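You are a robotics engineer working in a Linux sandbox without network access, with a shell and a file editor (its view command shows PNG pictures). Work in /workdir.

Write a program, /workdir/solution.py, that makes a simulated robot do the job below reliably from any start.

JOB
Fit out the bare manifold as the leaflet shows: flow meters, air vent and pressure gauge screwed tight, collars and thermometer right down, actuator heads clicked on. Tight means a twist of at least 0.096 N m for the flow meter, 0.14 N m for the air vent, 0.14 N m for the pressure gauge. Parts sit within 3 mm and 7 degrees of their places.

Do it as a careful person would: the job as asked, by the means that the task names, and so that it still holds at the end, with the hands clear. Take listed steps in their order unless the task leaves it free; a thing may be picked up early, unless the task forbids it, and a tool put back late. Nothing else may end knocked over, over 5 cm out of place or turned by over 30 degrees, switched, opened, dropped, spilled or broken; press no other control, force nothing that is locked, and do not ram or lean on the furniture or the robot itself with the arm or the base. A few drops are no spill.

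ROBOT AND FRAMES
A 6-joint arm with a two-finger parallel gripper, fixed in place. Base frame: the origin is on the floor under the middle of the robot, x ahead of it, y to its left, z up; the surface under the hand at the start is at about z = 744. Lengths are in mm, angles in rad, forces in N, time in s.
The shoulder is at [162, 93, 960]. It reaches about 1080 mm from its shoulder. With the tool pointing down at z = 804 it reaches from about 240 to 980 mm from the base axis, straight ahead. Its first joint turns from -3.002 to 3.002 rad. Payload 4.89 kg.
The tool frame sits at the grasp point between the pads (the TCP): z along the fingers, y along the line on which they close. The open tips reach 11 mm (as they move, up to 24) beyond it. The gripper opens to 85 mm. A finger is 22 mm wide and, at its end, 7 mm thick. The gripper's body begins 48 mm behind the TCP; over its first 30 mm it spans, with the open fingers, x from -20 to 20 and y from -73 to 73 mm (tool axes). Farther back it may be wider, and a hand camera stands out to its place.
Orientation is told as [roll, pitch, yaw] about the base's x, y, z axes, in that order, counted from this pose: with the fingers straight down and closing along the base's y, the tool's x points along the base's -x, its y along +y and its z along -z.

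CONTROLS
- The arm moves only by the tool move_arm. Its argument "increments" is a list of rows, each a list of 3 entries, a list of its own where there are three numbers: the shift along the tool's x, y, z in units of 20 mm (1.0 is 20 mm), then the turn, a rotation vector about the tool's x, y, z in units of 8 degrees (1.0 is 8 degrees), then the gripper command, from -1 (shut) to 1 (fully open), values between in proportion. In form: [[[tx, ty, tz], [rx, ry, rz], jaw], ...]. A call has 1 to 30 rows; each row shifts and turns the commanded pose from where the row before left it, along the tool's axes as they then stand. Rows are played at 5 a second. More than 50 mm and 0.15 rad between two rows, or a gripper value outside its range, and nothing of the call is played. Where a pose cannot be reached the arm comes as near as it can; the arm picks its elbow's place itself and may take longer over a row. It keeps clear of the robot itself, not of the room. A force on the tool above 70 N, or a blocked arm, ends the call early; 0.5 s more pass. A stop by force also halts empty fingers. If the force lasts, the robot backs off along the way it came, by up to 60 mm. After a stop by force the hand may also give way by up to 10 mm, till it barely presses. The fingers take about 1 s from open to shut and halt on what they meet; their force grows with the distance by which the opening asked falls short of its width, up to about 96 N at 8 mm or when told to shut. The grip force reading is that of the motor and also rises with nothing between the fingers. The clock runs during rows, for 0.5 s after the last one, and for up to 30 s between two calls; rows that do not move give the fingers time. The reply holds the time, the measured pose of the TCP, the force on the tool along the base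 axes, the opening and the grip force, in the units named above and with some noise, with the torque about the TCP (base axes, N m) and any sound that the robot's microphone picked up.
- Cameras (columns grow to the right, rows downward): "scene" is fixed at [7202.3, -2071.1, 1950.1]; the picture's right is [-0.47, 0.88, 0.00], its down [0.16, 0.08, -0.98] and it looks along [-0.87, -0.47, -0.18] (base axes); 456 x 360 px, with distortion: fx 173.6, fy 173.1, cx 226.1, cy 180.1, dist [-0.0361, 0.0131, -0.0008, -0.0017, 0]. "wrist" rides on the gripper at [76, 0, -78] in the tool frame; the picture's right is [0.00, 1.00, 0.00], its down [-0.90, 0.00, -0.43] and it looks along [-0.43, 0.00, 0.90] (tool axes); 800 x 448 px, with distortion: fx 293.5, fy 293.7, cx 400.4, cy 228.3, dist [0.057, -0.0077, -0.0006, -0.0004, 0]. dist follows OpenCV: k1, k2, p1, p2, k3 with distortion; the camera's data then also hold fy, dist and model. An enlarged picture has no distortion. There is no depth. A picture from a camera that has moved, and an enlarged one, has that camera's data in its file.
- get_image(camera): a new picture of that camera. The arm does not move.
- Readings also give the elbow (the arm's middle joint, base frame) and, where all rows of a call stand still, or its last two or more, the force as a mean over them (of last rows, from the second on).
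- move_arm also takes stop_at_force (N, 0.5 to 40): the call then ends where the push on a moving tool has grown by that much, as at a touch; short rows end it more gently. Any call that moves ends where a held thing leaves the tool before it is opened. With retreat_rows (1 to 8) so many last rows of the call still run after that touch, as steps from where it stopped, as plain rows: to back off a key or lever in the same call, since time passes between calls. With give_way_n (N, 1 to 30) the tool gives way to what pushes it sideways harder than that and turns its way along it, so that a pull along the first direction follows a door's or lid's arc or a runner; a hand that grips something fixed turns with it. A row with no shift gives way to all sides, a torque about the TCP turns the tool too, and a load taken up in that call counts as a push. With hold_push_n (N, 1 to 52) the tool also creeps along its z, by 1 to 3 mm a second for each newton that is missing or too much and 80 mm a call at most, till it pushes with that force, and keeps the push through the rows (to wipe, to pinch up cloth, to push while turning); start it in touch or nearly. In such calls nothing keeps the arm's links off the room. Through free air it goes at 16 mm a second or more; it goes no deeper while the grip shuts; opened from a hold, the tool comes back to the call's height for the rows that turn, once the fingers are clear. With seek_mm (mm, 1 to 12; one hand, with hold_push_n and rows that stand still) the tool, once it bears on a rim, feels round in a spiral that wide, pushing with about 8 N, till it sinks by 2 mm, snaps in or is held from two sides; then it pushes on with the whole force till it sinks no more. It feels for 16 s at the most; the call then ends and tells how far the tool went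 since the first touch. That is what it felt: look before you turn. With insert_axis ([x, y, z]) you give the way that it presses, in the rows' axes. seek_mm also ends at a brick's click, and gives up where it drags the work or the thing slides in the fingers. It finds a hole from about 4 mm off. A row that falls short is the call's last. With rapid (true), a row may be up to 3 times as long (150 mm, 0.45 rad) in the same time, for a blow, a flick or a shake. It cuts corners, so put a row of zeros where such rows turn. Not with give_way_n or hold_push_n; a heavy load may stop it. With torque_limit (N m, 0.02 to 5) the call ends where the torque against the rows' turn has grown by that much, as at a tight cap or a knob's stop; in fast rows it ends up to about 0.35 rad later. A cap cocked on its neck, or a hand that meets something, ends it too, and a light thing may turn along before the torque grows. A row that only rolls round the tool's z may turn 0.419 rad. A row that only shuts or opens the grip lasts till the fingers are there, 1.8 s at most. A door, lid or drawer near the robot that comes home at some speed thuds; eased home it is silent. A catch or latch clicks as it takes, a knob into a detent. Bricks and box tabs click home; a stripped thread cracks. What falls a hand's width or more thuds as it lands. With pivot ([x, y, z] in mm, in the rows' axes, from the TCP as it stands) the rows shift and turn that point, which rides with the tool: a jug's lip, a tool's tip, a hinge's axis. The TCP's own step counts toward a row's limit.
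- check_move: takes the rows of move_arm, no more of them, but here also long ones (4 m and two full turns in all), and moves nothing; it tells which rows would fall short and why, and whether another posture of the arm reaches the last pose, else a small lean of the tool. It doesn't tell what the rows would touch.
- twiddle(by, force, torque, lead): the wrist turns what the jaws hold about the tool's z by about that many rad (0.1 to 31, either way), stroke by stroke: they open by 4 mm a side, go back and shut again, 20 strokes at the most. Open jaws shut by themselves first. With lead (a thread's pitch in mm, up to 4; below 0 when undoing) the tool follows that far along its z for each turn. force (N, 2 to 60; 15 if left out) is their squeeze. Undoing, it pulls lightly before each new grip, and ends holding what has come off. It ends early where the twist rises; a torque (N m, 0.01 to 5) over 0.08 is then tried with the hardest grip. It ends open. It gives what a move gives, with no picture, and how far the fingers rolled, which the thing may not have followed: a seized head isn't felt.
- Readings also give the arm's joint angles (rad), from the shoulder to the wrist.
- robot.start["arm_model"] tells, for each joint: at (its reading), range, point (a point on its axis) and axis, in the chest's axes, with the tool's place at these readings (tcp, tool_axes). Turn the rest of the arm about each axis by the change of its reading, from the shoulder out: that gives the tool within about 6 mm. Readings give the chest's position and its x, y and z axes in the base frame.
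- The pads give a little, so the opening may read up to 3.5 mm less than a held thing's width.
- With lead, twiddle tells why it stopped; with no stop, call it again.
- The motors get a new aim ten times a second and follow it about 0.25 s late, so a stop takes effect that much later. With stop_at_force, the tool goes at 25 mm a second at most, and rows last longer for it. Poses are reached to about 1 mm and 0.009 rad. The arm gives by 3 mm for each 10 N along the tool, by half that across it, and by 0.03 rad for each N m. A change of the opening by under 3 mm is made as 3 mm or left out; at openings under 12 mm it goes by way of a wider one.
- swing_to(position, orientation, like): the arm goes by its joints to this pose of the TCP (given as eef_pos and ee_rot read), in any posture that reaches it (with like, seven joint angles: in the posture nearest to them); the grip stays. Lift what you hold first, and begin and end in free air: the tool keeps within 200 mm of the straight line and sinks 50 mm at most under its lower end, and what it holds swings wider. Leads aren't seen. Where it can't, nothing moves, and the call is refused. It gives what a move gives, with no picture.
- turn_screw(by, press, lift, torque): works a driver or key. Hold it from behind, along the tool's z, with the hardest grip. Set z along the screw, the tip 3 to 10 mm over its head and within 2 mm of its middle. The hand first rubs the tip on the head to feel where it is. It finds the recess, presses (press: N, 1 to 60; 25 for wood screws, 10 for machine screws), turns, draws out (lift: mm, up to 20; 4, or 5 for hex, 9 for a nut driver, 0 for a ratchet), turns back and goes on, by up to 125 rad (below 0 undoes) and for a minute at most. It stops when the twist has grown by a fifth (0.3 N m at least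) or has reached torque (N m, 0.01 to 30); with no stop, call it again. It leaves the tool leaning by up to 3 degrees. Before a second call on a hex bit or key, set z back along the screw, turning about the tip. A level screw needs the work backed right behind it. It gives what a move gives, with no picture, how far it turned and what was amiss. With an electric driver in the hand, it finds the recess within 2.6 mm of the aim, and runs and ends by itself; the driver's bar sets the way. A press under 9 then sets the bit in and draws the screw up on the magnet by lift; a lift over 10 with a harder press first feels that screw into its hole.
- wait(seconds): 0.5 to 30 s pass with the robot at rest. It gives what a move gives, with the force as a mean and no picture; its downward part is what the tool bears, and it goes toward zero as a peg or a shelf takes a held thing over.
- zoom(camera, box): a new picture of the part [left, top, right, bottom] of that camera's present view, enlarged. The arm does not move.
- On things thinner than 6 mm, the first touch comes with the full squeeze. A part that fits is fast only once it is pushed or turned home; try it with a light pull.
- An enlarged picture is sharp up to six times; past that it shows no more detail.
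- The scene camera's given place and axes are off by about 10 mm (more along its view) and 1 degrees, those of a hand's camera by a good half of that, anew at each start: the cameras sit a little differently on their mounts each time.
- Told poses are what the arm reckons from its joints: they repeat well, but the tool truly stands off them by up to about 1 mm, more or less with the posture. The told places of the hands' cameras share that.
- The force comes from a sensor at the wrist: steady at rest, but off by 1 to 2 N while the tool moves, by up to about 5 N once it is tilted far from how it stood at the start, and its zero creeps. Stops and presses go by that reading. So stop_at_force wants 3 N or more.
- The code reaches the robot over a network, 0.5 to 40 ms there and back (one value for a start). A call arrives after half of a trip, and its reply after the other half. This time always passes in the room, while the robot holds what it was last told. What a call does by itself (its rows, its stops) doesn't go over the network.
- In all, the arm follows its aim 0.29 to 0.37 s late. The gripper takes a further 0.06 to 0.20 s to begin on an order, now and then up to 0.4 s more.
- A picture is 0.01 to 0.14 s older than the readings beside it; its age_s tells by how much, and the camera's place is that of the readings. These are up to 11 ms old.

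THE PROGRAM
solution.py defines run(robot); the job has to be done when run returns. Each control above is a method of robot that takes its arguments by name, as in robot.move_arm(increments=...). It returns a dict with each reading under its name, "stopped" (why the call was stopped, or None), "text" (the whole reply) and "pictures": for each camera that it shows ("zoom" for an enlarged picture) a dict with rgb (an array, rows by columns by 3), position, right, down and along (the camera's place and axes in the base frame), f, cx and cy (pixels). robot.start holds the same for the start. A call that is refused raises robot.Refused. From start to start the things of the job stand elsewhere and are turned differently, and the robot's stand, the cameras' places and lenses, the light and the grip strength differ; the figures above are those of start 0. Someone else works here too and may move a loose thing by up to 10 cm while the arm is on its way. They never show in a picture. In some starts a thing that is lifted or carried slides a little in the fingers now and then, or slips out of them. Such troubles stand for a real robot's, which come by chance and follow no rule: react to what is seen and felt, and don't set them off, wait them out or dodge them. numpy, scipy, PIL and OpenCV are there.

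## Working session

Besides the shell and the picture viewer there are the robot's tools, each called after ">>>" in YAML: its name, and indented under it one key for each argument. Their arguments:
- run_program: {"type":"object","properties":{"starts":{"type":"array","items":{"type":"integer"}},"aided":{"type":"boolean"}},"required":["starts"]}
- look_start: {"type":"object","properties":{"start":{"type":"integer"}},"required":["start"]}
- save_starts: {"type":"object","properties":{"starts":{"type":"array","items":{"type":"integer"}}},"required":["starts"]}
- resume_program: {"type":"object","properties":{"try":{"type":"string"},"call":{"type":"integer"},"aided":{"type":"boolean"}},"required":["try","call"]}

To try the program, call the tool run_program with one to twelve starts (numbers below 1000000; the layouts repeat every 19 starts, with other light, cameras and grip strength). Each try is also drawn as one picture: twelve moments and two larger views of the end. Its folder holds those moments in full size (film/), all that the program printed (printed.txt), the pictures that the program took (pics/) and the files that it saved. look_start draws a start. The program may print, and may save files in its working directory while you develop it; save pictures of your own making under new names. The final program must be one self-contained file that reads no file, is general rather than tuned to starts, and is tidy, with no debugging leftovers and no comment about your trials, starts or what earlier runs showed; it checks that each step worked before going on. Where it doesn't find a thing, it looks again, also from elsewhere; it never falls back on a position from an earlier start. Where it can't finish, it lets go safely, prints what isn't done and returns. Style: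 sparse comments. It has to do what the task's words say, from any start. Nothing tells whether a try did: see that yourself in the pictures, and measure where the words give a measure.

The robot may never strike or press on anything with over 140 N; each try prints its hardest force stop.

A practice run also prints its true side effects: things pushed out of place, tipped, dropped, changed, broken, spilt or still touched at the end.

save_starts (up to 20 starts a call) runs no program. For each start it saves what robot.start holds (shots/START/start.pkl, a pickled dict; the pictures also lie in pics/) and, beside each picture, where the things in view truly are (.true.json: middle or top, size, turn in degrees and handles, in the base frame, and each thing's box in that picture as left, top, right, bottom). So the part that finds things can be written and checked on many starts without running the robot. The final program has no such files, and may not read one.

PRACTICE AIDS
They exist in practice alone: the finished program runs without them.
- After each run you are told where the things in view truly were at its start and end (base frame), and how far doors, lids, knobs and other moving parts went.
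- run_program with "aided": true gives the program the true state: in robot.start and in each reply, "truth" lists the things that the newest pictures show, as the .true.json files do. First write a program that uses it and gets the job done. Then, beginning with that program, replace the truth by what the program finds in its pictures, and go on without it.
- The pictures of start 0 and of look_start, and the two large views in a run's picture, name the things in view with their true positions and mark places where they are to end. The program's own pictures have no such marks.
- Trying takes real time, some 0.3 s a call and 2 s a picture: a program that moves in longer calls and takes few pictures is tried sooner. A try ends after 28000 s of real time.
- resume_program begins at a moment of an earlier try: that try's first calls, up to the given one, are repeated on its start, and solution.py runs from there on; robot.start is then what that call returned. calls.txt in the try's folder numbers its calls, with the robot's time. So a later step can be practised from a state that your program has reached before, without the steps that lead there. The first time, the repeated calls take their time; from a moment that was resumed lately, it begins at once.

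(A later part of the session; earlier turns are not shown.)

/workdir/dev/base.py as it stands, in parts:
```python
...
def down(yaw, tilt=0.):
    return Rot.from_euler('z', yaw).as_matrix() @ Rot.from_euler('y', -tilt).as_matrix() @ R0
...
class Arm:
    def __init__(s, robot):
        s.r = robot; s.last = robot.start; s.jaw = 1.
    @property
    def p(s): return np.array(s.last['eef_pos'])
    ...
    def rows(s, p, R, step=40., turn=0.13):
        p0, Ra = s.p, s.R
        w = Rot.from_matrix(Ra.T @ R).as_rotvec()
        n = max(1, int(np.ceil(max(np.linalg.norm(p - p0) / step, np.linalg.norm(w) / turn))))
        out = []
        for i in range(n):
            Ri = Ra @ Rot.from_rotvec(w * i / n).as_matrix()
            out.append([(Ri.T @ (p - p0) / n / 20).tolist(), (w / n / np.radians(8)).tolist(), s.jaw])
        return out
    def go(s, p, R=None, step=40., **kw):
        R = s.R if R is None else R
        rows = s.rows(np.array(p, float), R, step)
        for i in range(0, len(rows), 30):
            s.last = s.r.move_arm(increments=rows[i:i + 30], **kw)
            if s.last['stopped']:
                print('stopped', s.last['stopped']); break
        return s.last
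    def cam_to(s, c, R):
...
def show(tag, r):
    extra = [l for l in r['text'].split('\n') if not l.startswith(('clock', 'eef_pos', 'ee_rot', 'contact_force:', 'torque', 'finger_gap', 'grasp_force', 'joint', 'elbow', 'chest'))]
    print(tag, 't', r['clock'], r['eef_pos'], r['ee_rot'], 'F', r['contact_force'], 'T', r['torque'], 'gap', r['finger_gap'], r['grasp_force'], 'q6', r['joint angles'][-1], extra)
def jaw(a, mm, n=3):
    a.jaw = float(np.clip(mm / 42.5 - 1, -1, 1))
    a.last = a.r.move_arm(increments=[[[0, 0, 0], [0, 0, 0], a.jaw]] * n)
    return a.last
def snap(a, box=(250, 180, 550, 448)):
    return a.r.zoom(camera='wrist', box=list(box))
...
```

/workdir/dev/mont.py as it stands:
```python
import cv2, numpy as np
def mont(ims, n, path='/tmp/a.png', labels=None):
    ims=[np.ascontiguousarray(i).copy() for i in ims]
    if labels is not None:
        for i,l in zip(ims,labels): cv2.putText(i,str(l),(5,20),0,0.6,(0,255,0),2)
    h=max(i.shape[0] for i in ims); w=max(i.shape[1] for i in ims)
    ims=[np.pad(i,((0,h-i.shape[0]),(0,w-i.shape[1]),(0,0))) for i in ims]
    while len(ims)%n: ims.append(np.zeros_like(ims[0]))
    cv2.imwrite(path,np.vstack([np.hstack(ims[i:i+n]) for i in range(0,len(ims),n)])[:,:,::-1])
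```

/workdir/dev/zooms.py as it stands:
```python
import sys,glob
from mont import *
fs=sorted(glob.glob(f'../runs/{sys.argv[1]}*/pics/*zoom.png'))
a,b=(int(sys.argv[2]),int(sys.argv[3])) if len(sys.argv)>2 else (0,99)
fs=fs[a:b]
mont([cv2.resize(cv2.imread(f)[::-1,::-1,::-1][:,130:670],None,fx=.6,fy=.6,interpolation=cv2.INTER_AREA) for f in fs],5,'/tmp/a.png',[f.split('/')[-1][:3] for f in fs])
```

View /tmp/a.png

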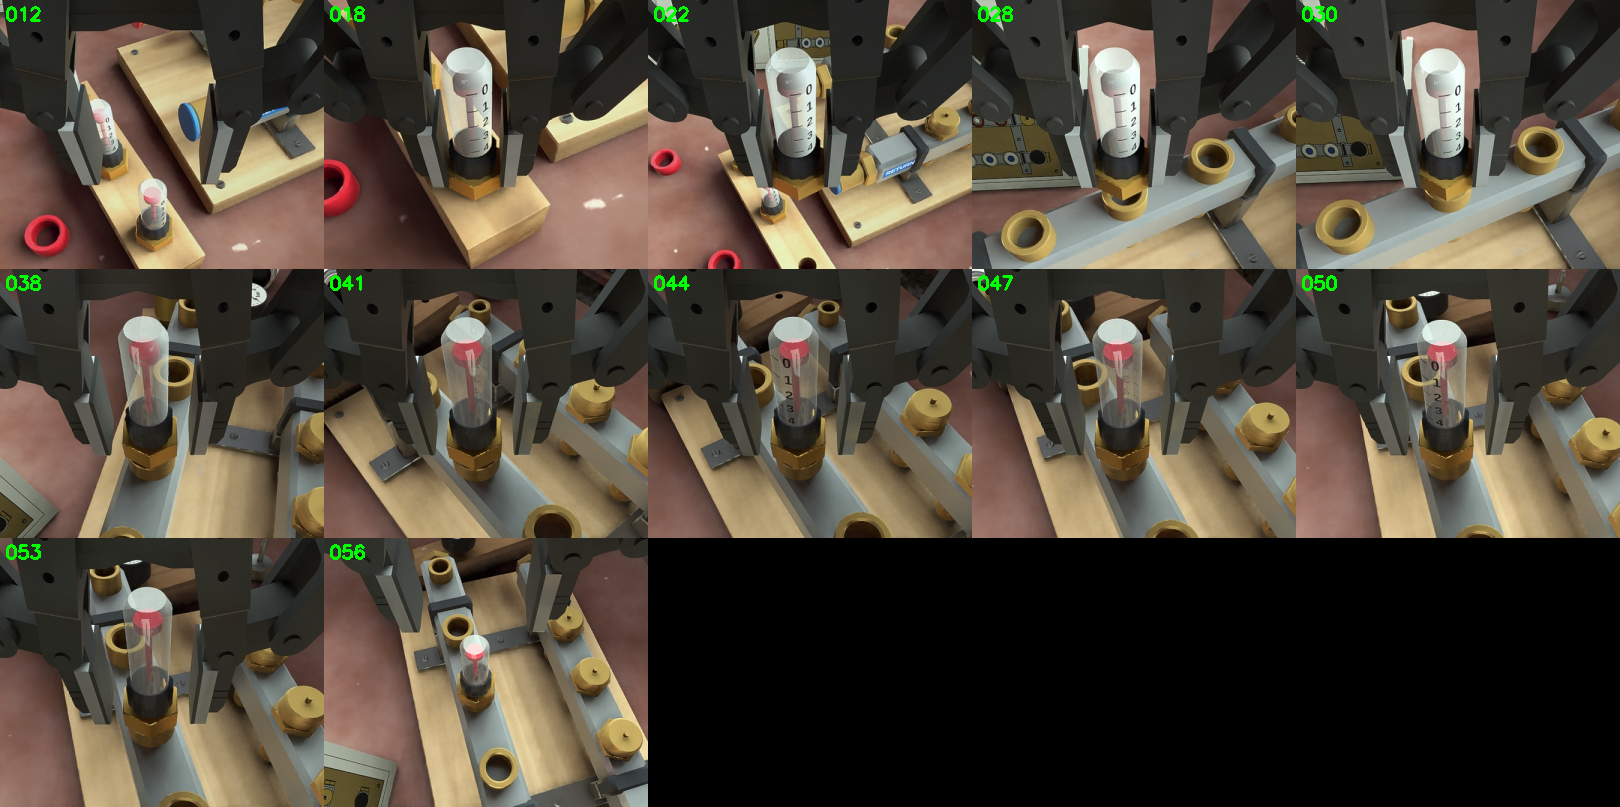

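```bash
cd /workdir && python3 - <<'EOF'
s=open('dev/base.py').read()
s=s.replace("s.jaw = 1.\n","s.jaw = 1.; s.cp = s.p; s.cR = s.R\n",1)
s=s.replace("p0, Ra = s.p, s.R","p0, Ra = s.cp, s.cR")
s=s.replace("R = s.R if R is None else R","R = s.cR if R is None else R")
s=s.replace("""                print('stopped', s.last['stopped']); break
        return s.last""","""                break
        p = np.array(p, float)
        if s.last['stopped'] and "row's line" in s.last['stopped'] and np.linalg.norm(p - s.cp) > 2:
            u = (p - s.cp) / np.linalg.norm(p - s.cp); s.cp = s.cp + u * (u @ (s.p - s.cp)); s.cR = R
        elif s.last['stopped'] or 'hold_push_n' in kw: s.sync()
        else: s.cp, s.cR = p, R
        return s.last
    def sync(s): s.cp, s.cR = s.p, s.R""")
open('dev/base.py','w').write(s)
EOF
cat dev/base.py > solution.py; cat >> solution.py <<'EOF'
Z = np.array([0, 0, 1.]); d = np.radians
def roll(a, ang, n, dz=0, **kw):
    a.last = a.r.move_arm(increments=[[[0, 0, dz / n / 20], [0, 0, ang / n / d(8)], a.jaw]] * n, **kw)
    return a.last
def tz(a, n=3):
    return np.mean([a.r.wait(seconds=0.5)['torque'][2] for i in range(n)])
def screw(a, m, port, h, w, yaw):
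    R = down(d(yaw)); a.jaw = (w + 20) / 42.5 - 1
    a.go(np.r_[a.cp[:2], 1000]); a.go(np.r_[m[:2], 1000], R); a.go(m + Z * 110, R)
    show('down', a.go(m + Z * h, R, stop_at_force=8))
    show('shut', jaw(a, w - 4, 1)); snap(a)
    a.go(a.cp + Z * 20, step=8); a.go(np.r_[a.cp[:2], 1000])
    R = down(d(-45 + 120))
    a.go(np.r_[port[:2], 1000], R); a.go(port + Z * (h + 5))
    show('in', a.go(port + Z * (h - 12), step=1.5, stop_at_force=5)); snap(a)
    tot = 0
    for k in range(6):
        q = a.last['joint angles'][-1]
        r = roll(a, d(240), 30, 0.7, torque_limit=0.07); tot += r['joint angles'][-1] - q; show(f'roll {tot:.2f}', r)
        if r['stopped']: break
        jaw(a, w + 12, 1); roll(a, -d(240), 11); show('regrip', jaw(a, w - 4, 1))
    show('hard', jaw(a, 0, 1)); print('tz', tz(a))
    for k in range(26):
        r = roll(a, 0.05 if k < 14 else 0.1, 2); show(f'  step {tz(a, 2):.3f}', r)
        if abs(r['torque'][2]) > 2 or 'crack' in r['text']: break
    snap(a)
    jaw(a, w + 20, 1); a.sync(); a.go(a.cp + Z * 80); a.go(a.cp, down(d(-100))); a.go(a.cp, down(d(-45)))
def run(robot):
    a = Arm(robot)
    screw(a, np.array([569.4, -131.2, 763.]), np.array([538.8, -403.1, 853.5]), 37, 24, -66)
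    screw(a, np.array([430., -580., 763.]), np.array([462.7, -490.4, 853.8]), 55, 33, -31)
    screw(a, np.array([369.2, -543.2, 763.]), np.array([387.4, -430., 824.7]), 42, 40, -31)
EOF
```

```text
(no output)
```

>>> run_program:
  starts: [0]

```text
start 0: the program ran to its end; ended at 390 s after 234 calls; force stops 0; side effects: none; picture: runs/007_start0/film.png
truly, at the start (base frame, mm): locking collar middle [759.0, -70.0, 751.0], turned -146.0 degrees; locking collar middle [648.0, -105.0, 751.0], turned -118.0 degrees; locking collar middle [778.0, -188.0, 751.0], turned -122.0 degrees; flow meter middle [569.0, -132.0, 798.0], turned -126.0 degrees; flow meter middle [622.0, -170.0, 798.0], turned -126.0 degrees; flow meter middle [675.0, -209.0, 798.0], turned -126.0 degrees; actuator head middle [349.0, -690.0, 764.0], turned 132.0 degrees; air vent middle [429.0, -580.0, 798.0], turned -121.0 degrees; pressure gauge middle [368.0, -543.0, 783.0], turned -121.0 degrees; flow meter block middle [622.0, -170.0, 758.0], turned -36.0 degrees; gauge block middle [368.0, -543.0, 758.0], turned -31.0 degrees
truly, at the end (base frame, mm): locking collar middle [778.0, -188.0, 751.0], turned -122.0 degrees; dial thermometer middle [232.0, -456.0, 762.0], turned -58.0 degrees; flow meter middle [538.0, -404.0, 880.0], turned 170.0 degrees; actuator head middle [174.0, -582.0, 771.0], turned -125.0 degrees; flow meter middle [622.0, -170.0, 798.0], turned -126.0 degrees; actuator head middle [270.0, -631.0, 764.0], turned 125.0 degrees; flow meter middle [675.0, -209.0, 798.0], turned -126.0 degrees; actuator head middle [349.0, -690.0, 764.0], turned 132.0 degrees; air vent middle [462.0, -491.0, 879.0], turned 140.0 degrees; pressure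 gauge middle [387.0, -430.0, 835.0], turned 140.0 degrees; gauge block middle [368.0, -543.0, 758.0], turned -31.0 degrees; flow meter block middle [622.0, -170.0, 758.0], turned -36.0 degrees
40.4 32.8 q6 1.709 []
regrip t 313.0 [387.3, -430.1, 861.1] [0.0, 0.002, 1.311] F [0.3, 0.5, 0.1] T [-0.05, 0.1, -0.03] gap 40.0 35.1 q6 -2.48 ['mean force: [-0.39, 0.64, 0.32]']
roll 8.38 t 322.4 [386.9, -430.7, 860.2] [0.0, 0.0, -2.881] F [-2.2, -1.5, 0.4] T [-0.04, 0.07, -0.01] gap 40.0 35.1 q6 1.709 []
regrip t 327.5 [387.4, -430.0, 861.3] [-0.001, 0.004, 1.313] F [-1.4, 0.3, 0.8] T [-0.06, 0.1, -0.01] gap 40.0 29.2 q6 -2.484 ['mean force: [-0.59, 0.36, 0.69]']
roll 12.57 t 334.1 [387.0, -430.6, 860.2] [0.0, 0.002, -2.882] F [-2.6, -0.9, 0.4] T [-0.02, 0.1, 0.0] gap 40.0 28.9 q6 1.709 []
regrip t 339.4 [387.5, -429.8, 860.9] [0.004, -0.002, 1.309] F [-1.4, 1.0, 0.6] T [-0.03, 0.13, -0.03] gap 40.4 30.5 q6 -2.478 ['mean force: [-0.58, 0.8, 0.52]']
roll 15.75 t 348.4 [386.9, -430.9, 860.5] [0.005, -0.004, -1.876] F [0.0, 0.2, 0.4] T [-0.04, -0.01, -0.12] gap 40.4 29.7 q6 0.703 ['stopped in row 24: the torque grew by the amount asked; the commanded pose is now the measured one']
hard t 349.4 [386.9, -430.9, 860.6] [0.005, -0.004, -1.876] F [0.2, 0.6, 0.2] T [-0.07, 0.02, -0.04] gap 40.4 90.1 q6 0.703 ['mean force: [0.14, 0.36, 0.3]']
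tz -0.03
  step 0.080 t 353.5 [386.9, -430.9, 860.6] [0.005, -0.001, -1.923] F [0.2, 1.1, 0.3] T [-0.14, 0.06, 0.09] gap 40.4 89.9 q6 0.75 []
  step 0.115 t 356.6 [386.9, -430.9, 860.6] [0.005, -0.002, -1.971] F [0.1, 0.5, 0.8] T [-0.04, 0.02, 0.12] gap 40.4 90.7 q6 0.799 []
  step 0.120 t 359.7 [386.8, -430.9, 860.6] [0.005, -0.002, -2.018] F [0.3, 0.4, 0.2] T [-0.06, 0.05, 0.14] gap 40.4 90.3 q6 0.845 []
  step 0.155 t 362.8 [386.8, -430.8, 860.5] [0.005, -0.002, -2.07] F [0.4, 0.2, 0.3] T [-0.01, 0.06, 0.17] gap 40.4 90.1 q6 0.897 []
  step 0.160 t 365.9 [386.8, -430.8, 860.5] [0.005, -0.002, -2.121] F [0.1, 0.6, -0.2] T [-0.05, 0.04, 0.17] gap 40.4 89.8 q6 0.948 []
  step 0.200 t 369.0 [386.8, -430.8, 860.5] [0.005, -0.002, -2.17] F [0.2, 0.5, 0.1] T [-0.05, 0.06, 0.21] gap 40.4 90.4 q6 0.997 []
  step 0.225 t 372.1 [386.8, -430.8, 860.5] [0.005, -0.001, -2.217] F [0.2, 0.5, 0.3] T [-0.05, 0.04, 0.23] gap 40.4 90.0 q6 1.045 []
  step 0.215 t 375.1 [386.7, -430.8, 860.5] [0.005, -0.002, -2.265] F [-0.1, 0.8, 0.4] T [-0.08, 0.02, 0.22] gap 40.4 90.2 q6 1.094 []
  step 1.735 t 378.2 [386.7, -430.8, 860.5] [0.005, -0.004, -2.27] F [-0.8, 0.1, 0.5] T [-0.08, 0.04, 1.58] gap 40.4 90.0 q6 1.1 []
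  step 2.080 t 381.3 [386.5, -431.0, 860.5] [0.005, -0.006, -2.304] F [-1.7, -1.0, 0.1] T [-0.1, 0.12, 2.14] gap 40.0 90.2 q6 1.131 []
```

```bash
cd /workdir; sed -e 's/\[-\?0.0[0-9]*, -\?0.0[0-9]*, \(-\?[0-9.]*\)\] F/\1 F/' runs/007_start0/printed.txt | cut -c1-260 | awk '/step/{print $1,$2,$7,$12,$(NF>22?21:NF-1),$22,$23,$24,$25,$26,$27,$28;next}{print}'
```

```text
down t 8.6 [569.2, -130.9, 799.9] -1.154 F [0.3, -0.2, 0.4] T [0.01, 0.04, -0.01] gap 44.5 0.4 q6 0.646 []
shut t 10.7 [569.3, -130.9, 800.0] -1.154 F [0.4, -0.1, 0.5] T [0.03, 0.07, -0.01] gap 24.1 35.8 q6 0.646 ['mean force: [0.35, -0.11, 0.56]']
in t 21.6 [538.3, -403.7, 885.3] 1.304 F [0.6, -0.1, 0.2] T [-0.12, 0.0, 0.02] gap 24.1 36.1 q6 -2.22 ["stopped in row 9: the force on the tool changed by as much as was asked; the commanded pose now lies on the row's line, as far along as the tool got"]
roll 4.19 t 29.1 [538.8, -403.1, 884.3] -2.885 F [1.8, -2.6, -3.1] T [-0.01, 0.0, 0.03] gap 24.1 36.1 q6 1.967 []
regrip t 35.0 [538.8, -402.6, 885.5] 1.309 F [1.4, -0.2, 0.4] T [-0.02, -0.02, 0.01] gap 24.1 30.4 q6 -2.224 ['mean force: [0.59, -0.04, 0.27]']
roll 8.38 t 42.1 [537.8, -403.5, 884.2] -2.882 F [-2.0, -1.6, 0.4] T [-0.02, -0.03, 0.02] gap 24.1 30.4 q6 1.965 []
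regrip t 47.4 [538.6, -403.1, 885.7] 1.311 F [0.4, -0.2, 0.1] T [0.04, 0.05, -0.02] gap 24.1 35.1 q6 -2.227 ['mean force: [0.45, 0.0, 0.24]']
roll 12.57 t 57.6 [537.9, -403.4, 884.6] -2.883 F [-1.6, -1.8, 0.5] T [0.01, 0.01, 0.0] gap 24.1 35.2 q6 1.967 []
regrip t 63.7 [538.4, -403.0, 885.5] 1.308 F [0.5, 0.6, 0.3] T [-0.08, 0.07, 0.01] gap 24.1 35.9 q6 -2.224 ['mean force: [0.58, 0.33, 0.42]']
roll 15.90 t 69.3 [538.5, -403.6, 884.9] -2.021 F [1.0, 0.0, 0.2] T [-0.07, 0.03, -0.12] gap 24.1 35.6 q6 1.105 ['stopped in row 26: the torque grew by the amount asked; the commanded pose is now the measured one']
hard t 70.5 [538.5, -403.6, 885.0] -2.016 F [0.4, 0.6, 0.3] T [-0.07, 0.02, -0.12] gap 24.1 91.2 q6 1.1 ['mean force: [0.51, 0.17, 0.37]']
tz -0.10666666666666667
step 0.130 884.9] 0.4] 1.145 []      
step 0.130 884.9] -0.1] 1.192 []      
step 0.155 884.9] 0.3] 1.243 []      
step 0.140 884.9] 0.2] 1.292 []      
step 0.170 884.9] 0.5] 1.344 []      
step 0.950 884.9] 0.7] 1.37 []      
step 1.485 884.9] 0.2] 1.396 []      
step 1.985 884.9] 0.5] 1.435 []      
down t 112.4 [430.5, -580.0, 817.8] -0.539 F [0.3, 0.0, 0.6] T [0.0, 0.05, 0.02] gap 52.8 0.1 q6 -0.66 []
shut t 113.6 [430.5, -580.1, 818.0] -0.539 F [0.1, 0.1, 0.8] T [-0.05, 0.04, 0.01] gap 32.8 23.5 q6 -0.66 ['mean force: [0.24, -0.05, 0.86]']
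in t 123.8 [462.5, -490.6, 903.0] 1.305 F [0.6, -0.2, 0.5] T [0.03, 0.14, 0.0] gap 32.8 23.2 q6 -2.4 ["stopped in row 9: the force on the tool changed by as much as was asked; the commanded pose now lies on the row's line, as far along as the tool got"]
roll 4.19 t 134.8 [462.0, -490.9, 902.1] -2.883 F [-2.1, -1.4, -2.5] T [0.06, 0.02, 0.03] gap 32.8 22.9 q6 1.787 []
regrip t 140.7 [462.5, -490.1, 903.1] 1.309 F [0.5, 0.0, 0.5] T [0.0, 0.08, -0.02] gap 32.4 26.3 q6 -2.405 ['mean force: [0.35, -0.05, 0.56]']
roll 8.38 t 151.0 [462.1, -490.6, 902.3] -2.882 F [-2.0, -1.3, 0.8] T [-0.06, 0.02, 0.02] gap 32.4 26.4 q6 1.785 []
regrip t 156.9 [462.9, -490.2, 903.1] 1.311 F [-0.2, 0.4, 0.4] T [-0.05, 0.01, 0.0] gap 32.4 26.9 q6 -2.407 ['mean force: [-0.15, 0.43, 0.59]']
roll 12.57 t 166.7 [462.0, -490.8, 902.1] -2.882 F [-2.0, -1.2, 0.7] T [-0.01, 0.04, 0.02] gap 32.4 26.8 q6 1.784 []
regrip t 172.6 [462.8, -490.0, 903.1] 1.311 F [-0.1, -0.1, 0.3] T [0.0, -0.02, -0.02] gap 32.8 27.2 q6 -2.405 ['mean force: [-0.03, 0.07, 0.31]']
roll 15.75 t 181.2 [462.3, -491.4, 902.2] -1.872 F [0.5, -0.6, 0.3] T [0.03, 0.06, -0.09] gap 32.8 26.8 q6 0.775 ['stopped in row 24: the torque grew by the amount asked; the commanded pose is now the measured one']
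hard t 182.4 [462.3, -491.4, 902.3] -1.872 F [0.8, 0.1, 0.6] T [-0.04, 0.08, -0.01] gap 32.4 87.4 q6 0.775 ['mean force: [0.48, -0.06, 0.44]']
tz -0.01
step 0.090 902.2] 0.6] 0.82 []      
step 0.110 902.2] 0.5] 0.867 []      
step 0.130 902.2] 0.3] 0.916 []      
step 0.180 902.2] -0.2] 0.965 []      
step 0.175 902.2] 0.3] 1.016 []      
step 0.200 902.2] 0.1] 1.063 []      
step 0.225 902.2] 0.2] 1.115 []      
step 0.220 902.2] 0.4] 1.162 []      
step 0.995 902.2] 0.3] 1.19 []      
step 0.600 902.1] 0.6] 1.25 []      
step 0.795 902.0] 0.0] 1.297 []      
step 0.960 902.0] 0.6] 1.34 []      
step 1.130 901.9] 0.4] 1.386 []      
step 1.065 901.8] 0.7] 1.44 []      
step 0.820 901.7] 0.4] 1.543 []      
step 0.925 901.6] 0.5] 1.646 []      
step 1.265 901.6] -0.1] 1.731 []      
step 0.890 901.7] 0.6] 1.845 []      
step 0.845 901.7] 0.1] 1.943 []      
step 1.240 901.7] -2.1] 2.033 []      
step 0.865 901.8] 0.0] 2.14 []      
step 0.750 901.7] -0.5] 2.243 []      
step 1.180 901.7] -2.4] 2.332 []      
step 0.935 901.8] 0.3] 2.442 []      
step 0.700 901.8] 0.3] 2.545 []      
step 1.160 901.8] 0.1] 2.632 []      
down t 284.4 [369.4, -543.5, 804.8] -0.54 F [0.8, 0.2, 0.6] T [-0.01, 0.12, -0.01] gap 60.8 0.1 q6 -0.73 []
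shut t 285.6 [369.4, -543.4, 804.9] -0.54 F [0.9, 0.8, 1.1] T [-0.07, 0.12, -0.02] gap 40.4 32.3 q6 -0.73 ['mean force: [0.75, 0.44, 0.82]']
in t 296.0 [387.3, -429.8, 860.8] 1.309 F [0.8, 0.5, 0.8] T [-0.03, 0.04, -0.02] gap 40.4 32.7 q6 -2.48 ["stopped in row 9: the force on the tool changed by as much as was asked; the commanded pose now lies on the row's line, as far along as the tool got"]
roll 4.19 t 307.1 [386.7, -430.5, 859.8] -2.88 F [-2.5, -0.9, -3.0] T [-0.03, 0.11, 0.01] gap 40.4 32.8 q6 1.709 []
regrip t 313.0 [387.3, -430.1, 861.1] 1.311 F [0.3, 0.5, 0.1] T [-0.05, 0.1, -0.03] gap 40.0 35.1 q6 -2.48 ['mean force: [-0.39, 0.64, 0.32]']
roll 8.38 t 322.4 [386.9, -430.7, 860.2] -2.881 F [-2.2, -1.5, 0.4] T [-0.04, 0.07, -0.01] gap 40.0 35.1 q6 1.709 []
regrip t 327.5 [387.4, -430.0, 861.3] 1.313 F [-1.4, 0.3, 0.8] T [-0.06, 0.1, -0.01] gap 40.0 29.2 q6 -2.484 ['mean force: [-0.59, 0.36, 0.69]']
roll 12.57 t 334.1 [387.0, -430.6, 860.2] -2.882 F [-2.6, -0.9, 0.4] T [-0.02, 0.1, 0.0] gap 40.0 28.9 q6 1.709 []
regrip t 339.4 [387.5, -429.8, 860.9] 1.309 F [-1.4, 1.0, 0.6] T [-0.03, 0.13, -0.03] gap 40.4 30.5 q6 -2.478 ['mean force: [-0.58, 0.8, 0.52]']
roll 15.75 t 348.4 [386.9, -430.9, 860.5] -1.876 F [0.0, 0.2, 0.4] T [-0.04, -0.01, -0.12] gap 40.4 29.7 q6 0.703 ['stopped in row 24: the torque grew by the amount asked; the commanded pose is now the measured one']
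hard t 349.4 [386.9, -430.9, 860.6] -1.876 F [0.2, 0.6, 0.2] T [-0.07, 0.02, -0.04] gap 40.4 90.1 q6 0.703 ['mean force: [0.14, 0.36, 0.3]']
tz -0.03
step 0.080 860.6] 0.3] 0.75 []      
step 0.115 860.6] 0.8] 0.799 []      
step 0.120 860.6] 0.2] 0.845 []      
step 0.155 860.5] 0.3] 0.897 []      
step 0.160 860.5] -0.2] 0.948 []      
step 0.200 860.5] 0.1] 0.997 []      
step 0.225 860.5] 0.3] 1.045 []      
step 0.215 860.5] 0.4] 1.094 []      
step 1.735 860.5] 0.5] 1.1 []      
step 2.080 860.5] 0.1] 1.131 []      
```

```bash
cd /workdir && cat dev/base.py > solution.py; cat >> solution.py <<'EOF'
Z = np.array([0, 0, 1.]); d = np.radians
def J(mm): return mm / 42.5 - 1
def roll(a, ang, n, dz=0, **kw):
    a.last = a.r.move_arm(increments=[[[0, 0, dz / n / 20], [0, 0, ang / n / d(8)], a.jaw]] * n, **kw)
    return a.last
def screw(a, m, port, h, w, yaw):
    R = down(d(yaw)); a.jaw = J(w + 20)
    a.go(m + Z * 110, R)
    show('down', a.go(m + Z * h, R, step=15))
    show('shut', jaw(a, w - 4, 1))
    a.go(np.r_[a.cp[:2], 960])
    R = down(d(-45 + 120))
    a.go(np.r_[port[:2], 960], R); a.go(port + Z * (h + 3))
    show('in', a.go(port + Z * (h - 12), step=1.5, stop_at_force=5))
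    for k in range(3):
        show('roll', roll(a, d(240), 10, 1.0, torque_limit=0.3))
        show('open', jaw(a, w + 12, 1)); show('back', roll(a, -d(240), 10)); show('regrip', jaw(a, w - 4, 1))
    show('roll', roll(a, 2.9, 7, .7, torque_limit=0.3))
    show('roll', roll(a, 1.3, 26, 0, torque_limit=0.3))
    show('open', jaw(a, w + 20, 1)); a.sync(); a.go(a.cp + Z * 80); a.go(a.cp, down(d(-45)))
def push(a, m, tgt, h, w, yaw, lead, R=None, R2=None, h2=None):
    R = down(d(yaw)) if R is None else R; a.jaw = J(w + 20)
    a.go(np.r_[m[:2], 970], R); a.go(m + Z * (h + 30))
    show('down', a.go(m + Z * h, R, stop_at_force=8))
    show('shut', jaw(a, w - 4, 1)); snap(a)
    a.go(np.r_[a.cp[:2], 970]); snap(a)
    h = h2 or h
    a.go(np.r_[tgt[:2], 970], down(d(-45)) if R2 is None else R2); show('over', a.go(tgt + Z * (h + lead))); snap(a)
    show('in', a.go(tgt + Z * (h - 15), step=2, stop_at_force=4)); snap(a)
    jaw(a, 0, 1)
    for k in range(16):
        r = a.go(a.cp - Z * 1.5); show('  push', r)
        if r['contact_force'][2] > 52: break
    snap(a)
    a.sync()
    for k in range(3): show('  pull', a.go(a.cp + Z * 5, step=1, stop_at_force=6))
    show('open', jaw(a, w + 12, 1)); a.sync(); a.go(np.r_[a.cp[:2], 970]); snap(a, (280, 100, 520, 320))
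def run(robot):
    a = Arm(robot)
    show('free', roll(a, 1, 10, 1.0)); show('free', roll(a, -1, 10, 0)); show('free', roll(a, 1, 10, 1.0)); show('free', roll(a, -1, 10, 0)); a.sync()
    screw(a, np.array([569.4, -131.2, 763.]), np.array([538.8, -403.1, 853.5]), 37, 24, -66)
    push(a, np.array([648.6, -104.2, 744.]), np.array([538.5, -403.4, 866]), 25.5, 29.5, -126, 53)
    push(a, np.array([174.9, -582.4, 744.]), np.array([466.2, -340, 819]), 44, 39.6, -70, 20)
    ax = np.array([-.781, -.624, 0]); yaw = np.arctan2(-ax[1], -ax[0])
    g = np.array([291.4, -614.7, 764]) + 30 * ax; R = down(yaw, d(45)); R2 = down(d(-45), d(-45))
    push(a, g - R[:, 2] * 8, np.array([432., -379.7, 819 + 30]) - R2[:, 2] * 8, 0, 39.6, 0, 20, R, R2)
EOF
```

```text
(no output)
```

>>> run_program:
  starts: [0]
  aided: true

```text
start 0: the program ran to its end; ended at 180 s after 136 calls; force stops 0; side effects: none; picture: runs/008_start0/film.png
truly, at the start (base frame, mm): locking collar middle [759.0, -70.0, 751.0], turned -146.0 degrees; locking collar middle [648.0, -105.0, 751.0], turned -118.0 degrees; locking collar middle [778.0, -188.0, 751.0], turned -122.0 degrees; flow meter middle [569.0, -132.0, 798.0], turned -126.0 degrees; flow meter middle [622.0, -170.0, 798.0], turned -126.0 degrees; flow meter middle [675.0, -209.0, 798.0], turned -126.0 degrees; actuator head middle [349.0, -690.0, 764.0], turned 132.0 degrees; air vent middle [429.0, -580.0, 798.0], turned -121.0 degrees; pressure gauge middle [368.0, -543.0, 783.0], turned -121.0 degrees; flow meter block middle [622.0, -170.0, 758.0], turned -36.0 degrees; gauge block middle [368.0, -543.0, 758.0], turned -31.0 degrees
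truly, at the end (base frame, mm): locking collar middle [759.0, -70.0, 751.0], turned -146.0 degrees; locking collar middle [778.0, -188.0, 751.0], turned -122.0 degrees; dial thermometer middle [232.0, -456.0, 762.0], turned -58.0 degrees; actuator head middle [466.0, -339.0, 847.0], turned -100.0 degrees; flow meter middle [622.0, -170.0, 798.0], turned -126.0 degrees; actuator head middle [431.0, -380.0, 846.0], turned -45.0 degrees; flow meter middle [675.0, -209.0, 798.0], turned -126.0 degrees; gauge block middle [368.0, -543.0, 758.0], turned -31.0 degrees; flow meter block middle [622.0, -170.0, 758.0], turned -36.0 degrees; leaflet middle [842.0, -442.0, 881.0], turned -154.0 degrees
 F [-3.1, -6.8, 1.7] T [0.59, -0.12, -0.36] gap 39.3 85.0 q6 -0.138 []
  push t 162.7 [437.7, -384.4, 862.9] [-0.002, 0.794, -0.789] F [-1.1, -5.2, 3.3] T [0.58, -0.07, -0.44] gap 39.3 85.5 q6 -0.136 []
  push t 163.6 [437.5, -384.5, 862.4] [-0.004, 0.796, -0.79] F [-1.8, -5.3, 8.2] T [0.64, 0.07, -0.44] gap 39.3 85.8 q6 -0.134 []
  push t 164.4 [437.5, -384.5, 862.2] [-0.009, 0.799, -0.794] F [-3.9, -5.4, 12.7] T [0.6, 0.19, -0.42] gap 39.3 86.5 q6 -0.131 []
  push t 165.2 [437.4, -384.5, 862.0] [-0.01, 0.801, -0.796] F [-4.9, -5.6, 15.6] T [0.65, 0.25, -0.45] gap 39.3 86.2 q6 -0.129 []
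  push t 166.0 [437.1, -384.5, 861.7] [-0.012, 0.803, -0.796] F [-5.7, -4.9, 21.0] T [0.68, 0.32, -0.43] gap 39.3 85.8 q6 -0.127 []
  push t 166.9 [436.9, -384.6, 861.2] [-0.014, 0.805, -0.797] F [-6.1, -5.1, 23.7] T [0.74, 0.41, -0.44] gap 39.3 86.2 q6 -0.127 []
  push t 167.7 [436.2, -384.8, 858.6] [-0.014, 0.805, -0.796] F [-7.6, -5.8, 20.1] T [0.73, 0.35, -0.38] gap 39.3 85.7 q6 -0.129 []
  push t 168.5 [436.2, -384.8, 858.5] [-0.012, 0.804, -0.796] F [-8.0, -5.7, 24.9] T [0.71, 0.34, -0.38] gap 39.3 85.4 q6 -0.129 []
  push t 169.4 [436.2, -384.8, 858.5] [-0.012, 0.804, -0.796] F [-8.5, -5.4, 27.6] T [0.72, 0.31, -0.4] gap 39.3 85.5 q6 -0.129 []
  push t 170.2 [436.0, -384.7, 857.7] [-0.012, 0.804, -0.794] F [-8.5, -4.9, 31.4] T [0.75, 0.33, -0.35] gap 39.3 86.1 q6 -0.129 []
  push t 171.0 [436.1, -384.7, 857.6] [-0.012, 0.806, -0.796] F [-9.0, -4.4, 36.2] T [0.79, 0.4, -0.39] gap 39.3 85.9 q6 -0.129 []
  push t 171.8 [435.9, -384.8, 853.9] [-0.01, 0.803, -0.794] F [-9.5, -4.7, 28.8] T [0.74, 0.33, -0.39] gap 39.3 85.9 q6 -0.131 ['heard: snap']
  push t 172.7 [435.8, -384.8, 853.9] [-0.009, 0.801, -0.792] F [-9.1, -3.6, 34.1] T [0.7, 0.27, -0.33] gap 39.3 85.6 q6 -0.133 []
  pull t 174.3 [435.8, -384.8, 853.9] [-0.007, 0.801, -0.792] F [-7.4, -6.1, 19.2] T [0.75, 0.25, -0.35] gap 39.3 85.7 q6 -0.134 []
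  pull t 176.0 [435.8, -384.8, 853.9] [-0.009, 0.799, -0.792] F [-6.0, -7.8, 4.5] T [0.65, 0.19, -0.34] gap 39.3 85.3 q6 -0.134 []
  pull t 177.5 [435.7, -384.7, 853.9] [-0.009, 0.798, -0.792] F [-3.5, -6.8, 1.1] T [0.58, -0.02, -0.36] gap 39.3 85.2 q6 -0.134 ["stopped in row 5: the force on the tool changed by as much as was asked; the commanded pose now lies on the row's line, as far along as the tool got"]
open t 179.2 [432.9, -386.0, 853.3] [-0.009, 0.8, -0.787] F [-8.2, -10.0, -1.8] T [0.69, -0.01, -0.25] gap 51.2 0.1 q6 -0.14 ['mean force: [-6.03, -8.59, -1.04]']
```

```bash
cd /workdir; sed -e 's/\[-\?0.0[0-9]*, -\?0.0[0-9]*, \(-\?[0-9.]*\)\] F/\1 F/' -e "s/'mean force[^']*'//" runs/008_start0/printed.txt | cut -c1-230; cd dev; python3 zooms.py 008
```

```text
free t 2.6 [488.1, -273.1, 1094.0] -0.999 F [0.0, 0.1, -0.2] T [-0.01, 0.0, -0.01] gap 85.2 0.0 q6 0.164 []
free t 5.3 [488.1, -273.1, 1094.0] 0.006 F [0.2, 0.1, 0.0] T [0.01, 0.04, 0.01] gap 85.2 0.0 q6 -0.84 []
free t 7.9 [488.3, -273.0, 1093.2] -0.996 F [0.1, 0.2, 0.6] T [-0.03, 0.02, 0.0] gap 85.2 0.2 q6 0.162 []
free t 10.5 [488.4, -273.0, 1093.2] 0.003 F [0.1, -0.3, 0.1] T [0.05, 0.0, 0.01] gap 85.2 0.1 q6 -0.84 []
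down t 14.8 [569.9, -131.8, 800.0] -1.154 F [0.4, -0.1, 0.4] T [0.02, 0.06, -0.01] gap 43.9 0.2 q6 0.644 []
shut t 16.6 [569.9, -131.7, 799.6] -1.154 F [0.1, 0.0, 0.4] T [0.0, 0.01, 0.0] gap 24.1 34.9 q6 0.644 []
in t 25.7 [538.8, -402.6, 884.7] 1.304 F [0.0, 0.3, 0.5] T [0.07, 0.02, 0.0] gap 24.1 35.0 q6 -2.218 ["stopped in row 8: the force on the tool changed by as much as was asked; the commanded pose now lies on the row's line, as far 
roll t 28.3 [537.9, -403.5, 883.6] -2.885 F [-3.4, -0.5, 0.8] T [0.12, 0.09, 0.03] gap 24.1 35.0 q6 1.97 []
open t 29.5 [539.0, -403.9, 883.7] -2.885 F [0.0, 0.5, 0.5] T [-0.08, 0.02, 0.0] gap 36.0 0.0 q6 1.969 []
back t 32.4 [539.0, -403.3, 883.9] 1.306 F [0.1, 0.2, 0.3] T [-0.01, 0.02, -0.01] gap 36.0 0.0 q6 -2.222 []
regrip t 33.6 [538.4, -403.5, 883.9] 1.307 F [-0.2, 0.3, 0.4] T [-0.01, 0.04, 0.0] gap 24.1 35.6 q6 -2.224 []
roll t 36.2 [538.5, -403.4, 883.0] -2.883 F [0.6, -0.3, 0.6] T [-0.03, -0.01, 0.01] gap 24.1 35.4 q6 1.965 []
open t 37.4 [538.5, -403.4, 883.0] -2.881 F [0.2, 0.4, 0.1] T [-0.05, 0.01, -0.01] gap 36.0 0.4 q6 1.965 []
back t 40.1 [538.8, -404.1, 882.6] 1.312 F [0.0, 0.2, 0.1] T [0.01, 0.01, 0.0] gap 36.0 0.2 q6 -2.229 []
regrip t 42.1 [538.5, -404.0, 882.6] 1.304 F [-3.0, -0.5, 0.3] T [-0.03, 0.03, 0.01] gap 24.1 35.1 q6 -2.22 []
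roll t 44.7 [539.1, -403.2, 881.8] -2.883 F [0.2, 0.0, 0.1] T [-0.04, 0.02, 0.01] gap 24.1 35.0 q6 1.967 []
open t 46.0 [539.1, -403.2, 881.9] -2.883 F [0.0, 0.1, 0.5] T [-0.01, -0.01, 0.0] gap 36.0 0.6 q6 1.967 []
back t 48.6 [539.2, -403.7, 882.3] 1.311 F [0.3, 0.0, 0.3] T [-0.01, 0.04, -0.01] gap 36.0 0.2 q6 -2.225 []
regrip t 49.8 [538.5, -403.8, 881.1] 1.311 F [-2.7, 1.2, 0.2] T [-0.04, 0.05, 0.0] gap 24.1 29.7 q6 -2.225 []
roll t 51.9 [538.5, -403.0, 880.3] -1.592 F [-1.8, 3.3, 0.7] T [0.02, -0.03, 0.02] gap 24.1 30.6 q6 0.674 []
roll t 56.3 [538.7, -403.0, 880.2] -2.288 F [0.2, 0.8, 0.0] T [-0.04, 0.07, -0.08] gap 24.4 31.0 q6 1.37 ['stopped in row 16: the torque grew by the amount asked; the commanded pose is now the measured one']
open t 57.5 [538.7, -403.0, 880.3] -2.288 F [0.3, 0.3, 0.1] T [-0.06, 0.04, -0.01] gap 43.9 0.1 q6 1.37 []
down t 67.9 [647.9, -103.7, 769.9] -2.196 F [0.2, 0.2, 0.4] T [-0.01, 0.04, 0.01] gap 50.1 0.1 q6 1.794 []
shut t 69.3 [647.9, -103.7, 770.0] -2.196 F [0.4, 0.1, 0.8] T [0.0, 0.05, 0.0] gap 30.0 37.0 q6 1.794 []
over t 74.9 [538.6, -403.9, 945.2] -0.78 F [0.3, 0.4, 0.4] T [-0.07, 0.05, 0.01] gap 30.0 37.7 q6 -0.136 []
in t 81.2 [538.9, -404.1, 891.6] -0.782 F [0.4, 0.2, 0.8] T [-0.05, 0.05, 0.03] gap 30.0 37.1 q6 -0.134 ["stopped in row 28: the force on the tool changed by as much as was asked; the commanded pose now lies on the row's line, as 
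  push t 83.1 [538.9, -404.1, 891.7] -0.782 F [0.2, 0.4, 3.0] T [-0.03, 0.03, 0.03] gap 30.0 91.8 q6 -0.134 []
  push t 83.9 [538.9, -404.1, 891.6] -0.78 F [-0.6, 1.2, 7.6] T [0.01, 0.03, 0.02] gap 30.0 91.7 q6 -0.136 []
  push t 84.7 [538.9, -404.1, 891.6] -0.78 F [-0.8, 1.8, 9.8] T [0.0, 0.07, 0.03] gap 30.0 91.9 q6 -0.136 []
  push t 85.5 [538.9, -404.1, 891.6] -0.78 F [-1.5, 2.5, 14.2] T [0.05, 0.08, 0.02] gap 30.0 91.7 q6 -0.136 []
  push t 86.4 [539.0, -404.1, 891.6] -0.78 F [-1.6, 2.9, 16.4] T [0.06, 0.14, 0.02] gap 30.0 91.9 q6 -0.136 []
  push t 87.2 [539.0, -404.1, 891.6] -0.78 F [-2.2, 3.7, 20.9] T [0.1, 0.16, 0.02] gap 30.0 91.9 q6 -0.136 []
  push t 88.0 [539.0, -404.1, 891.6] -0.78 F [-2.6, 4.1, 23.0] T [0.12, 0.14, 0.03] gap 30.0 91.6 q6 -0.136 []
  push t 88.9 [539.0, -404.1, 891.6] -0.78 F [-3.1, 4.8, 27.3] T [0.16, 0.19, 0.03] gap 30.0 91.6 q6 -0.136 []
  push t 89.7 [539.0, -404.1, 891.6] -0.78 F [-3.6, 5.4, 29.6] T [0.14, 0.2, 0.03] gap 30.0 91.4 q6 -0.136 []
  push t 90.5 [539.0, -404.1, 891.6] -0.78 F [-4.2, 6.3, 34.0] T [0.17, 0.19, 0.03] gap 30.0 91.5 q6 -0.136 []
  push t 91.4 [539.0, -404.1, 891.6] -0.78 F [-4.4, 6.3, 36.1] T [0.23, 0.22, 0.03] gap 30.0 91.9 q6 -0.136 []
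  push t 92.2 [538.9, -404.1, 891.6] -0.78 F [-5.3, 7.1, 40.1] T [0.26, 0.22, 0.02] gap 30.0 91.7 q6 -0.136 []
  push t 93.0 [538.9, -404.1, 891.6] -0.78 F [-5.4, 7.7, 42.6] T [0.22, 0.24, 0.03] gap 30.0 91.9 q6 -0.136 []
  push t 93.8 [538.9, -404.1, 891.6] -0.78 F [-6.2, 8.4, 47.0] T [0.28, 0.26, 0.02] gap 30.0 92.0 q6 -0.136 []
  push t 94.7 [538.9, -404.1, 891.6] -0.78 F [-6.4, 9.1, 48.9] T [0.24, 0.28, 0.04] gap 30.0 91.6 q6 -0.136 []
  push t 95.5 [538.9, -404.1, 891.5] -0.78 F [-7.1, 10.1, 53.5] T [0.25, 0.28, 0.03] gap 30.0 91.7 q6 -0.136 []
  pull t 97.2 [538.9, -404.0, 891.6] -0.78 F [-6.0, 8.2, 42.2] T [0.15, 0.19, 0.04] gap 30.0 91.7 q6 -0.136 []
  pull t 98.8 [538.9, -404.0, 891.6] -0.78 F [-4.8, 6.7, 31.8] T [0.05, 0.1, 0.04] gap 30.0 91.8 q6 -0.136 []
  pull t 100.4 [538.9, -404.0, 891.6] -0.78 F [-2.7, 3.8, 20.5] T [0.05, 0.08, 0.02] gap 30.0 91.5 q6 -0.136 []
open t 102.5 [538.9, -404.0, 891.6] -0.78 F [0.3, 0.0, 0.4] T [0.0, 0.04, 0.0] gap 41.6 0.1 q6 -0.136 []
down t 109.8 [173.1, -580.6, 780.3] -1.229 F [0.5, 0.2, 0.6] T [-0.03, 0.07, -0.01] gap 59.5 0.1 q6 -0.377 []
shut t 111.0 [173.3, -580.8, 779.4] -1.229 F [0.4, 0.1, 0.5] T [-0.05, 0.08, 0.0] gap 39.3 21.4 q6 -0.377 []
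over t 116.6 [466.3, -338.9, 874.7] -0.787 F [0.7, 0.0, 0.0] T [-0.01, 0.12, 0.01] gap 39.3 21.5 q6 -0.164 []
in t 118.8 [466.3, -339.5, 863.9] -0.787 F [0.4, 0.0, 1.0] T [0.01, 0.08, 0.02] gap 39.3 21.3 q6 -0.164 ["stopped in row 8: the force on the tool changed by as much as was asked; the commanded pose now lies on the row's line, as f
  push t 121.2 [466.2, -339.6, 863.9] -0.787 F [0.4, 0.1, 2.7] T [0.02, 0.08, 0.03] gap 39.3 81.9 q6 -0.164 []
  push t 122.0 [466.1, -339.6, 863.7] -0.787 F [-0.6, 1.1, 7.4] T [0.05, 0.13, 0.04] gap 39.3 82.1 q6 -0.164 []
  push t 122.8 [466.0, -339.5, 863.4] -0.787 F [-0.9, 1.5, 9.7] T [0.12, 0.15, 0.02] gap 39.3 81.9 q6 -0.164 []
  push t 123.6 [466.0, -339.5, 863.1] -0.787 F [-1.2, 1.9, 12.7] T [0.14, 0.16, 0.01] gap 39.3 81.9 q6 -0.164 []
  push t 124.5 [465.9, -339.4, 862.7] -0.787 F [-2.1, 2.9, 17.7] T [0.24, 0.23, 0.03] gap 39.3 82.5 q6 -0.164 []
  push t 125.3 [465.8, -339.2, 862.6] -0.787 F [-2.2, 3.4, 20.0] T [0.21, 0.24, 0.01] gap 39.3 82.1 q6 -0.164 []
  push t 126.1 [465.6, -339.2, 862.3] -0.787 F [-2.5, 3.9, 21.8] T [0.22, 0.25, 0.02] gap 39.3 82.1 q6 -0.164 []
  push t 127.0 [465.6, -339.2, 862.2] -0.787 F [-2.5, 4.4, 24.7] T [0.24, 0.28, 0.01] gap 39.3 81.8 q6 -0.164 []
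  push t 127.8 [465.5, -339.3, 862.0] -0.787 F [-3.4, 5.1, 29.1] T [0.31, 0.31, 0.02] gap 39.3 81.8 q6 -0.164 []
  push t 128.6 [465.6, -339.2, 861.9] -0.787 F [-5.6, 4.4, 32.3] T [0.28, 0.41, 0.04] gap 39.3 82.2 q6 -0.162 []
  push t 129.4 [465.0, -339.1, 858.6] -0.787 F [-8.2, 7.3, 29.5] T [0.17, 0.26, -0.02] gap 39.3 81.6 q6 -0.164 []
  push t 130.3 [465.0, -339.1, 858.5] -0.787 F [-8.4, 7.7, 32.9] T [0.22, 0.28, 0.0] gap 39.3 81.7 q6 -0.164 []
  push t 131.1 [465.0, -339.1, 858.5] -0.787 F [-8.7, 8.3, 35.7] T [0.24, 0.31, 0.01] gap 39.3 81.6 q6 -0.164 []
  push t 131.9 [465.0, -339.1, 858.5] -0.787 F [-8.8, 8.5, 37.9] T [0.28, 0.34, 0.0] gap 39.3 81.7 q6 -0.164 []
  push t 132.8 [464.6, -338.8, 854.4] -0.787 F [-9.3, 7.9, 33.4] T [0.22, 0.09, 0.0] gap 39.3 82.2 q6 -0.166 ['heard: snap']
  push t 133.6 [464.6, -338.8, 854.3] -0.787 F [-8.9, 7.6, 36.4] T [0.19, 0.1, 0.01] gap 39.3 81.5 q6 -0.168 []
  pull t 135.3 [464.5, -338.9, 854.3] -0.787 F [-7.7, 5.9, 26.0] T [0.09, -0.01, -0.01] gap 39.3 82.3 q6 -0.168 []
  pull t 136.9 [464.5, -338.9, 854.3] -0.787 F [-6.0, 3.4, 13.7] T [0.03, -0.07, 0.03] gap 39.3 81.4 q6 -0.168 []
  pull t 138.5 [464.6, -338.9, 854.3] -0.787 F [-4.1, 0.6, 1.3] T [-0.03, -0.13, 0.01] gap 39.3 81.6 q6 -0.168 []
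open t 140.2 [464.5, -338.9, 854.4] -0.787 F [0.5, 0.1, 0.3] T [0.0, 0.08, 0.0] gap 51.2 0.0 q6 -0.168 []
down t 148.1 [264.2, -636.0, 770.1] [0.012, -0.784, 0.662] F [2.4, -0.9, -0.5] T [0.13, 0.23, 0.21] gap 59.1 0.1 q6 -2.494 []
shut t 149.4 [264.1, -636.1, 770.3] [0.012, -0.784, 0.662] F [2.1, -1.0, -0.1] T [0.11, 0.2, 0.19] gap 39.3 24.9 q6 -2.494 []
over t 156.3 [437.7, -384.3, 875.0] [-0.002, 0.794, -0.789] F [-0.8, -5.2, -0.5] T [0.6, -0.12, -0.45] gap 39.3 23.5 q6 -0.136 []
in t 158.1 [437.5, -384.8, 867.5] [0.0, 0.792, -0.789] F [-0.9, -5.6, -1.2] T [0.6, -0.06, -0.44] gap 39.3 23.8 q6 -0.138 ["stopped in row 6: the force on the tool changed by as much as was asked; the commanded pose now lies on th
  push t 160.2 [437.9, -384.6, 866.5] [0.0, 0.793, -0.789] F [-0.5, -5.3, -0.3] T [0.57, -0.06, -0.4] gap 39.3 85.1 q6 -0.136 []
  push t 161.1 [437.4, -384.1, 864.4] [0.0, 0.793, -0.789] F [-1.2, -5.6, 0.2] T [0.56, -0.12, -0.43] gap 39.3 85.5 q6 -0.138 []
  push t 161.9 [437.5, -384.3, 864.1] [0.0, 0.793, -0.785] F [-3.1, -6.8, 1.7] T [0.59, -0.12, -0.36] gap 39.3 85.0 q6 -0.138 []
  push t 162.7 [437.7, -384.4, 862.9] [-0.002, 0.794, -0.789] F [-1.1, -5.2, 3.3] T [0.58, -0.07, -0.44] gap 39.3 85.5 q6 -0.136 []
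  push t 163.6 [437.5, -384.5, 862.4] [-0.004, 0.796, -0.79] F [-1.8, -5.3, 8.2] T [0.64, 0.07, -0.44] gap 39.3 85.8 q6 -0.134 []
  push t 164.4 [437.5, -384.5, 862.2] [-0.009, 0.799, -0.794] F [-3.9, -5.4, 12.7] T [0.6, 0.19, -0.42] gap 39.3 86.5 q6 -0.131 []
  push t 165.2 [437.4, -384.5, 862.0] [-0.01, 0.801, -0.796] F [-4.9, -5.6, 15.6] T [0.65, 0.25, -0.45] gap 39.3 86.2 q6 -0.129 []
  push t 166.0 [437.1, -384.5, 861.7] [-0.012, 0.803, -0.796] F [-5.7, -4.9, 21.0] T [0.68, 0.32, -0.43] gap 39.3 85.8 q6 -0.127 []
  push t 166.9 [436.9, -384.6, 861.2] [-0.014, 0.805, -0.797] F [-6.1, -5.1, 23.7] T [0.74, 0.41, -0.44] gap 39.3 86.2 q6 -0.127 []
  push t 167.7 [436.2, -384.8, 858.6] [-0.014, 0.805, -0.796] F [-7.6, -5.8, 20.1] T [0.73, 0.35, -0.38] gap 39.3 85.7 q6 -0.129 []
  push t 168.5 [436.2, -384.8, 858.5] [-0.012, 0.804, -0.796] F [-8.0, -5.7, 24.9] T [0.71, 0.34, -0.38] gap 39.3 85.4 q6 -0.129 []
  push t 169.4 [436.2, -384.8, 858.5] [-0.012, 0.804, -0.796] F [-8.5, -5.4, 27.6] T [0.72, 0.31, -0.4] gap 39.3 85.5 q6 -0.129 []
  push t 170.2 [436.0, -384.7, 857.7] [-0.012, 0.804, -0.794] F [-8.5, -4.9, 31.4] T [0.75, 0.33, -0.35] gap 39.3 86.1 q6 -0.129 []
  push t 171.0 [436.1, -384.7, 857.6] [-0.012, 0.806, -0.796] F [-9.0, -4.4, 36.2] T [0.79, 0.4, -0.39] gap 39.3 85.9 q6 -0.129 []
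  push t 171.8 [435.9, -384.8, 853.9] [-0.01, 0.803, -0.794] F [-9.5, -4.7, 28.8] T [0.74, 0.33, -0.39] gap 39.3 85.9 q6 -0.131 ['heard: snap']
  push t 172.7 [435.8, -384.8, 853.9] [-0.009, 0.801, -0.792] F [-9.1, -3.6, 34.1] T [0.7, 0.27, -0.33] gap 39.3 85.6 q6 -0.133 []
  pull t 174.3 [435.8, -384.8, 853.9] [-0.007, 0.801, -0.792] F [-7.4, -6.1, 19.2] T [0.75, 0.25, -0.35] gap 39.3 85.7 q6 -0.134 []
  pull t 176.0 [435.8, -384.8, 853.9] [-0.009, 0.799, -0.792] F [-6.0, -7.8, 4.5] T [0.65, 0.19, -0.34] gap 39.3 85.3 q6 -0.134 []
  pull t 177.5 [435.7, -384.7, 853.9] [-0.009, 0.798, -0.792] F [-3.5, -6.8, 1.1] T [0.58, -0.02, -0.36] gap 39.3 85.2 q6 -0.134 ["stopped in row 5: the force on the tool changed by as much as was asked; the commanded pose now lie
open t 179.2 [432.9, -386.0, 853.3] [-0.009, 0.8, -0.787] F [-8.2, -10.0, -1.8] T [0.69, -0.01, -0.25] gap 51.2 0.1 q6 -0.14 []
```

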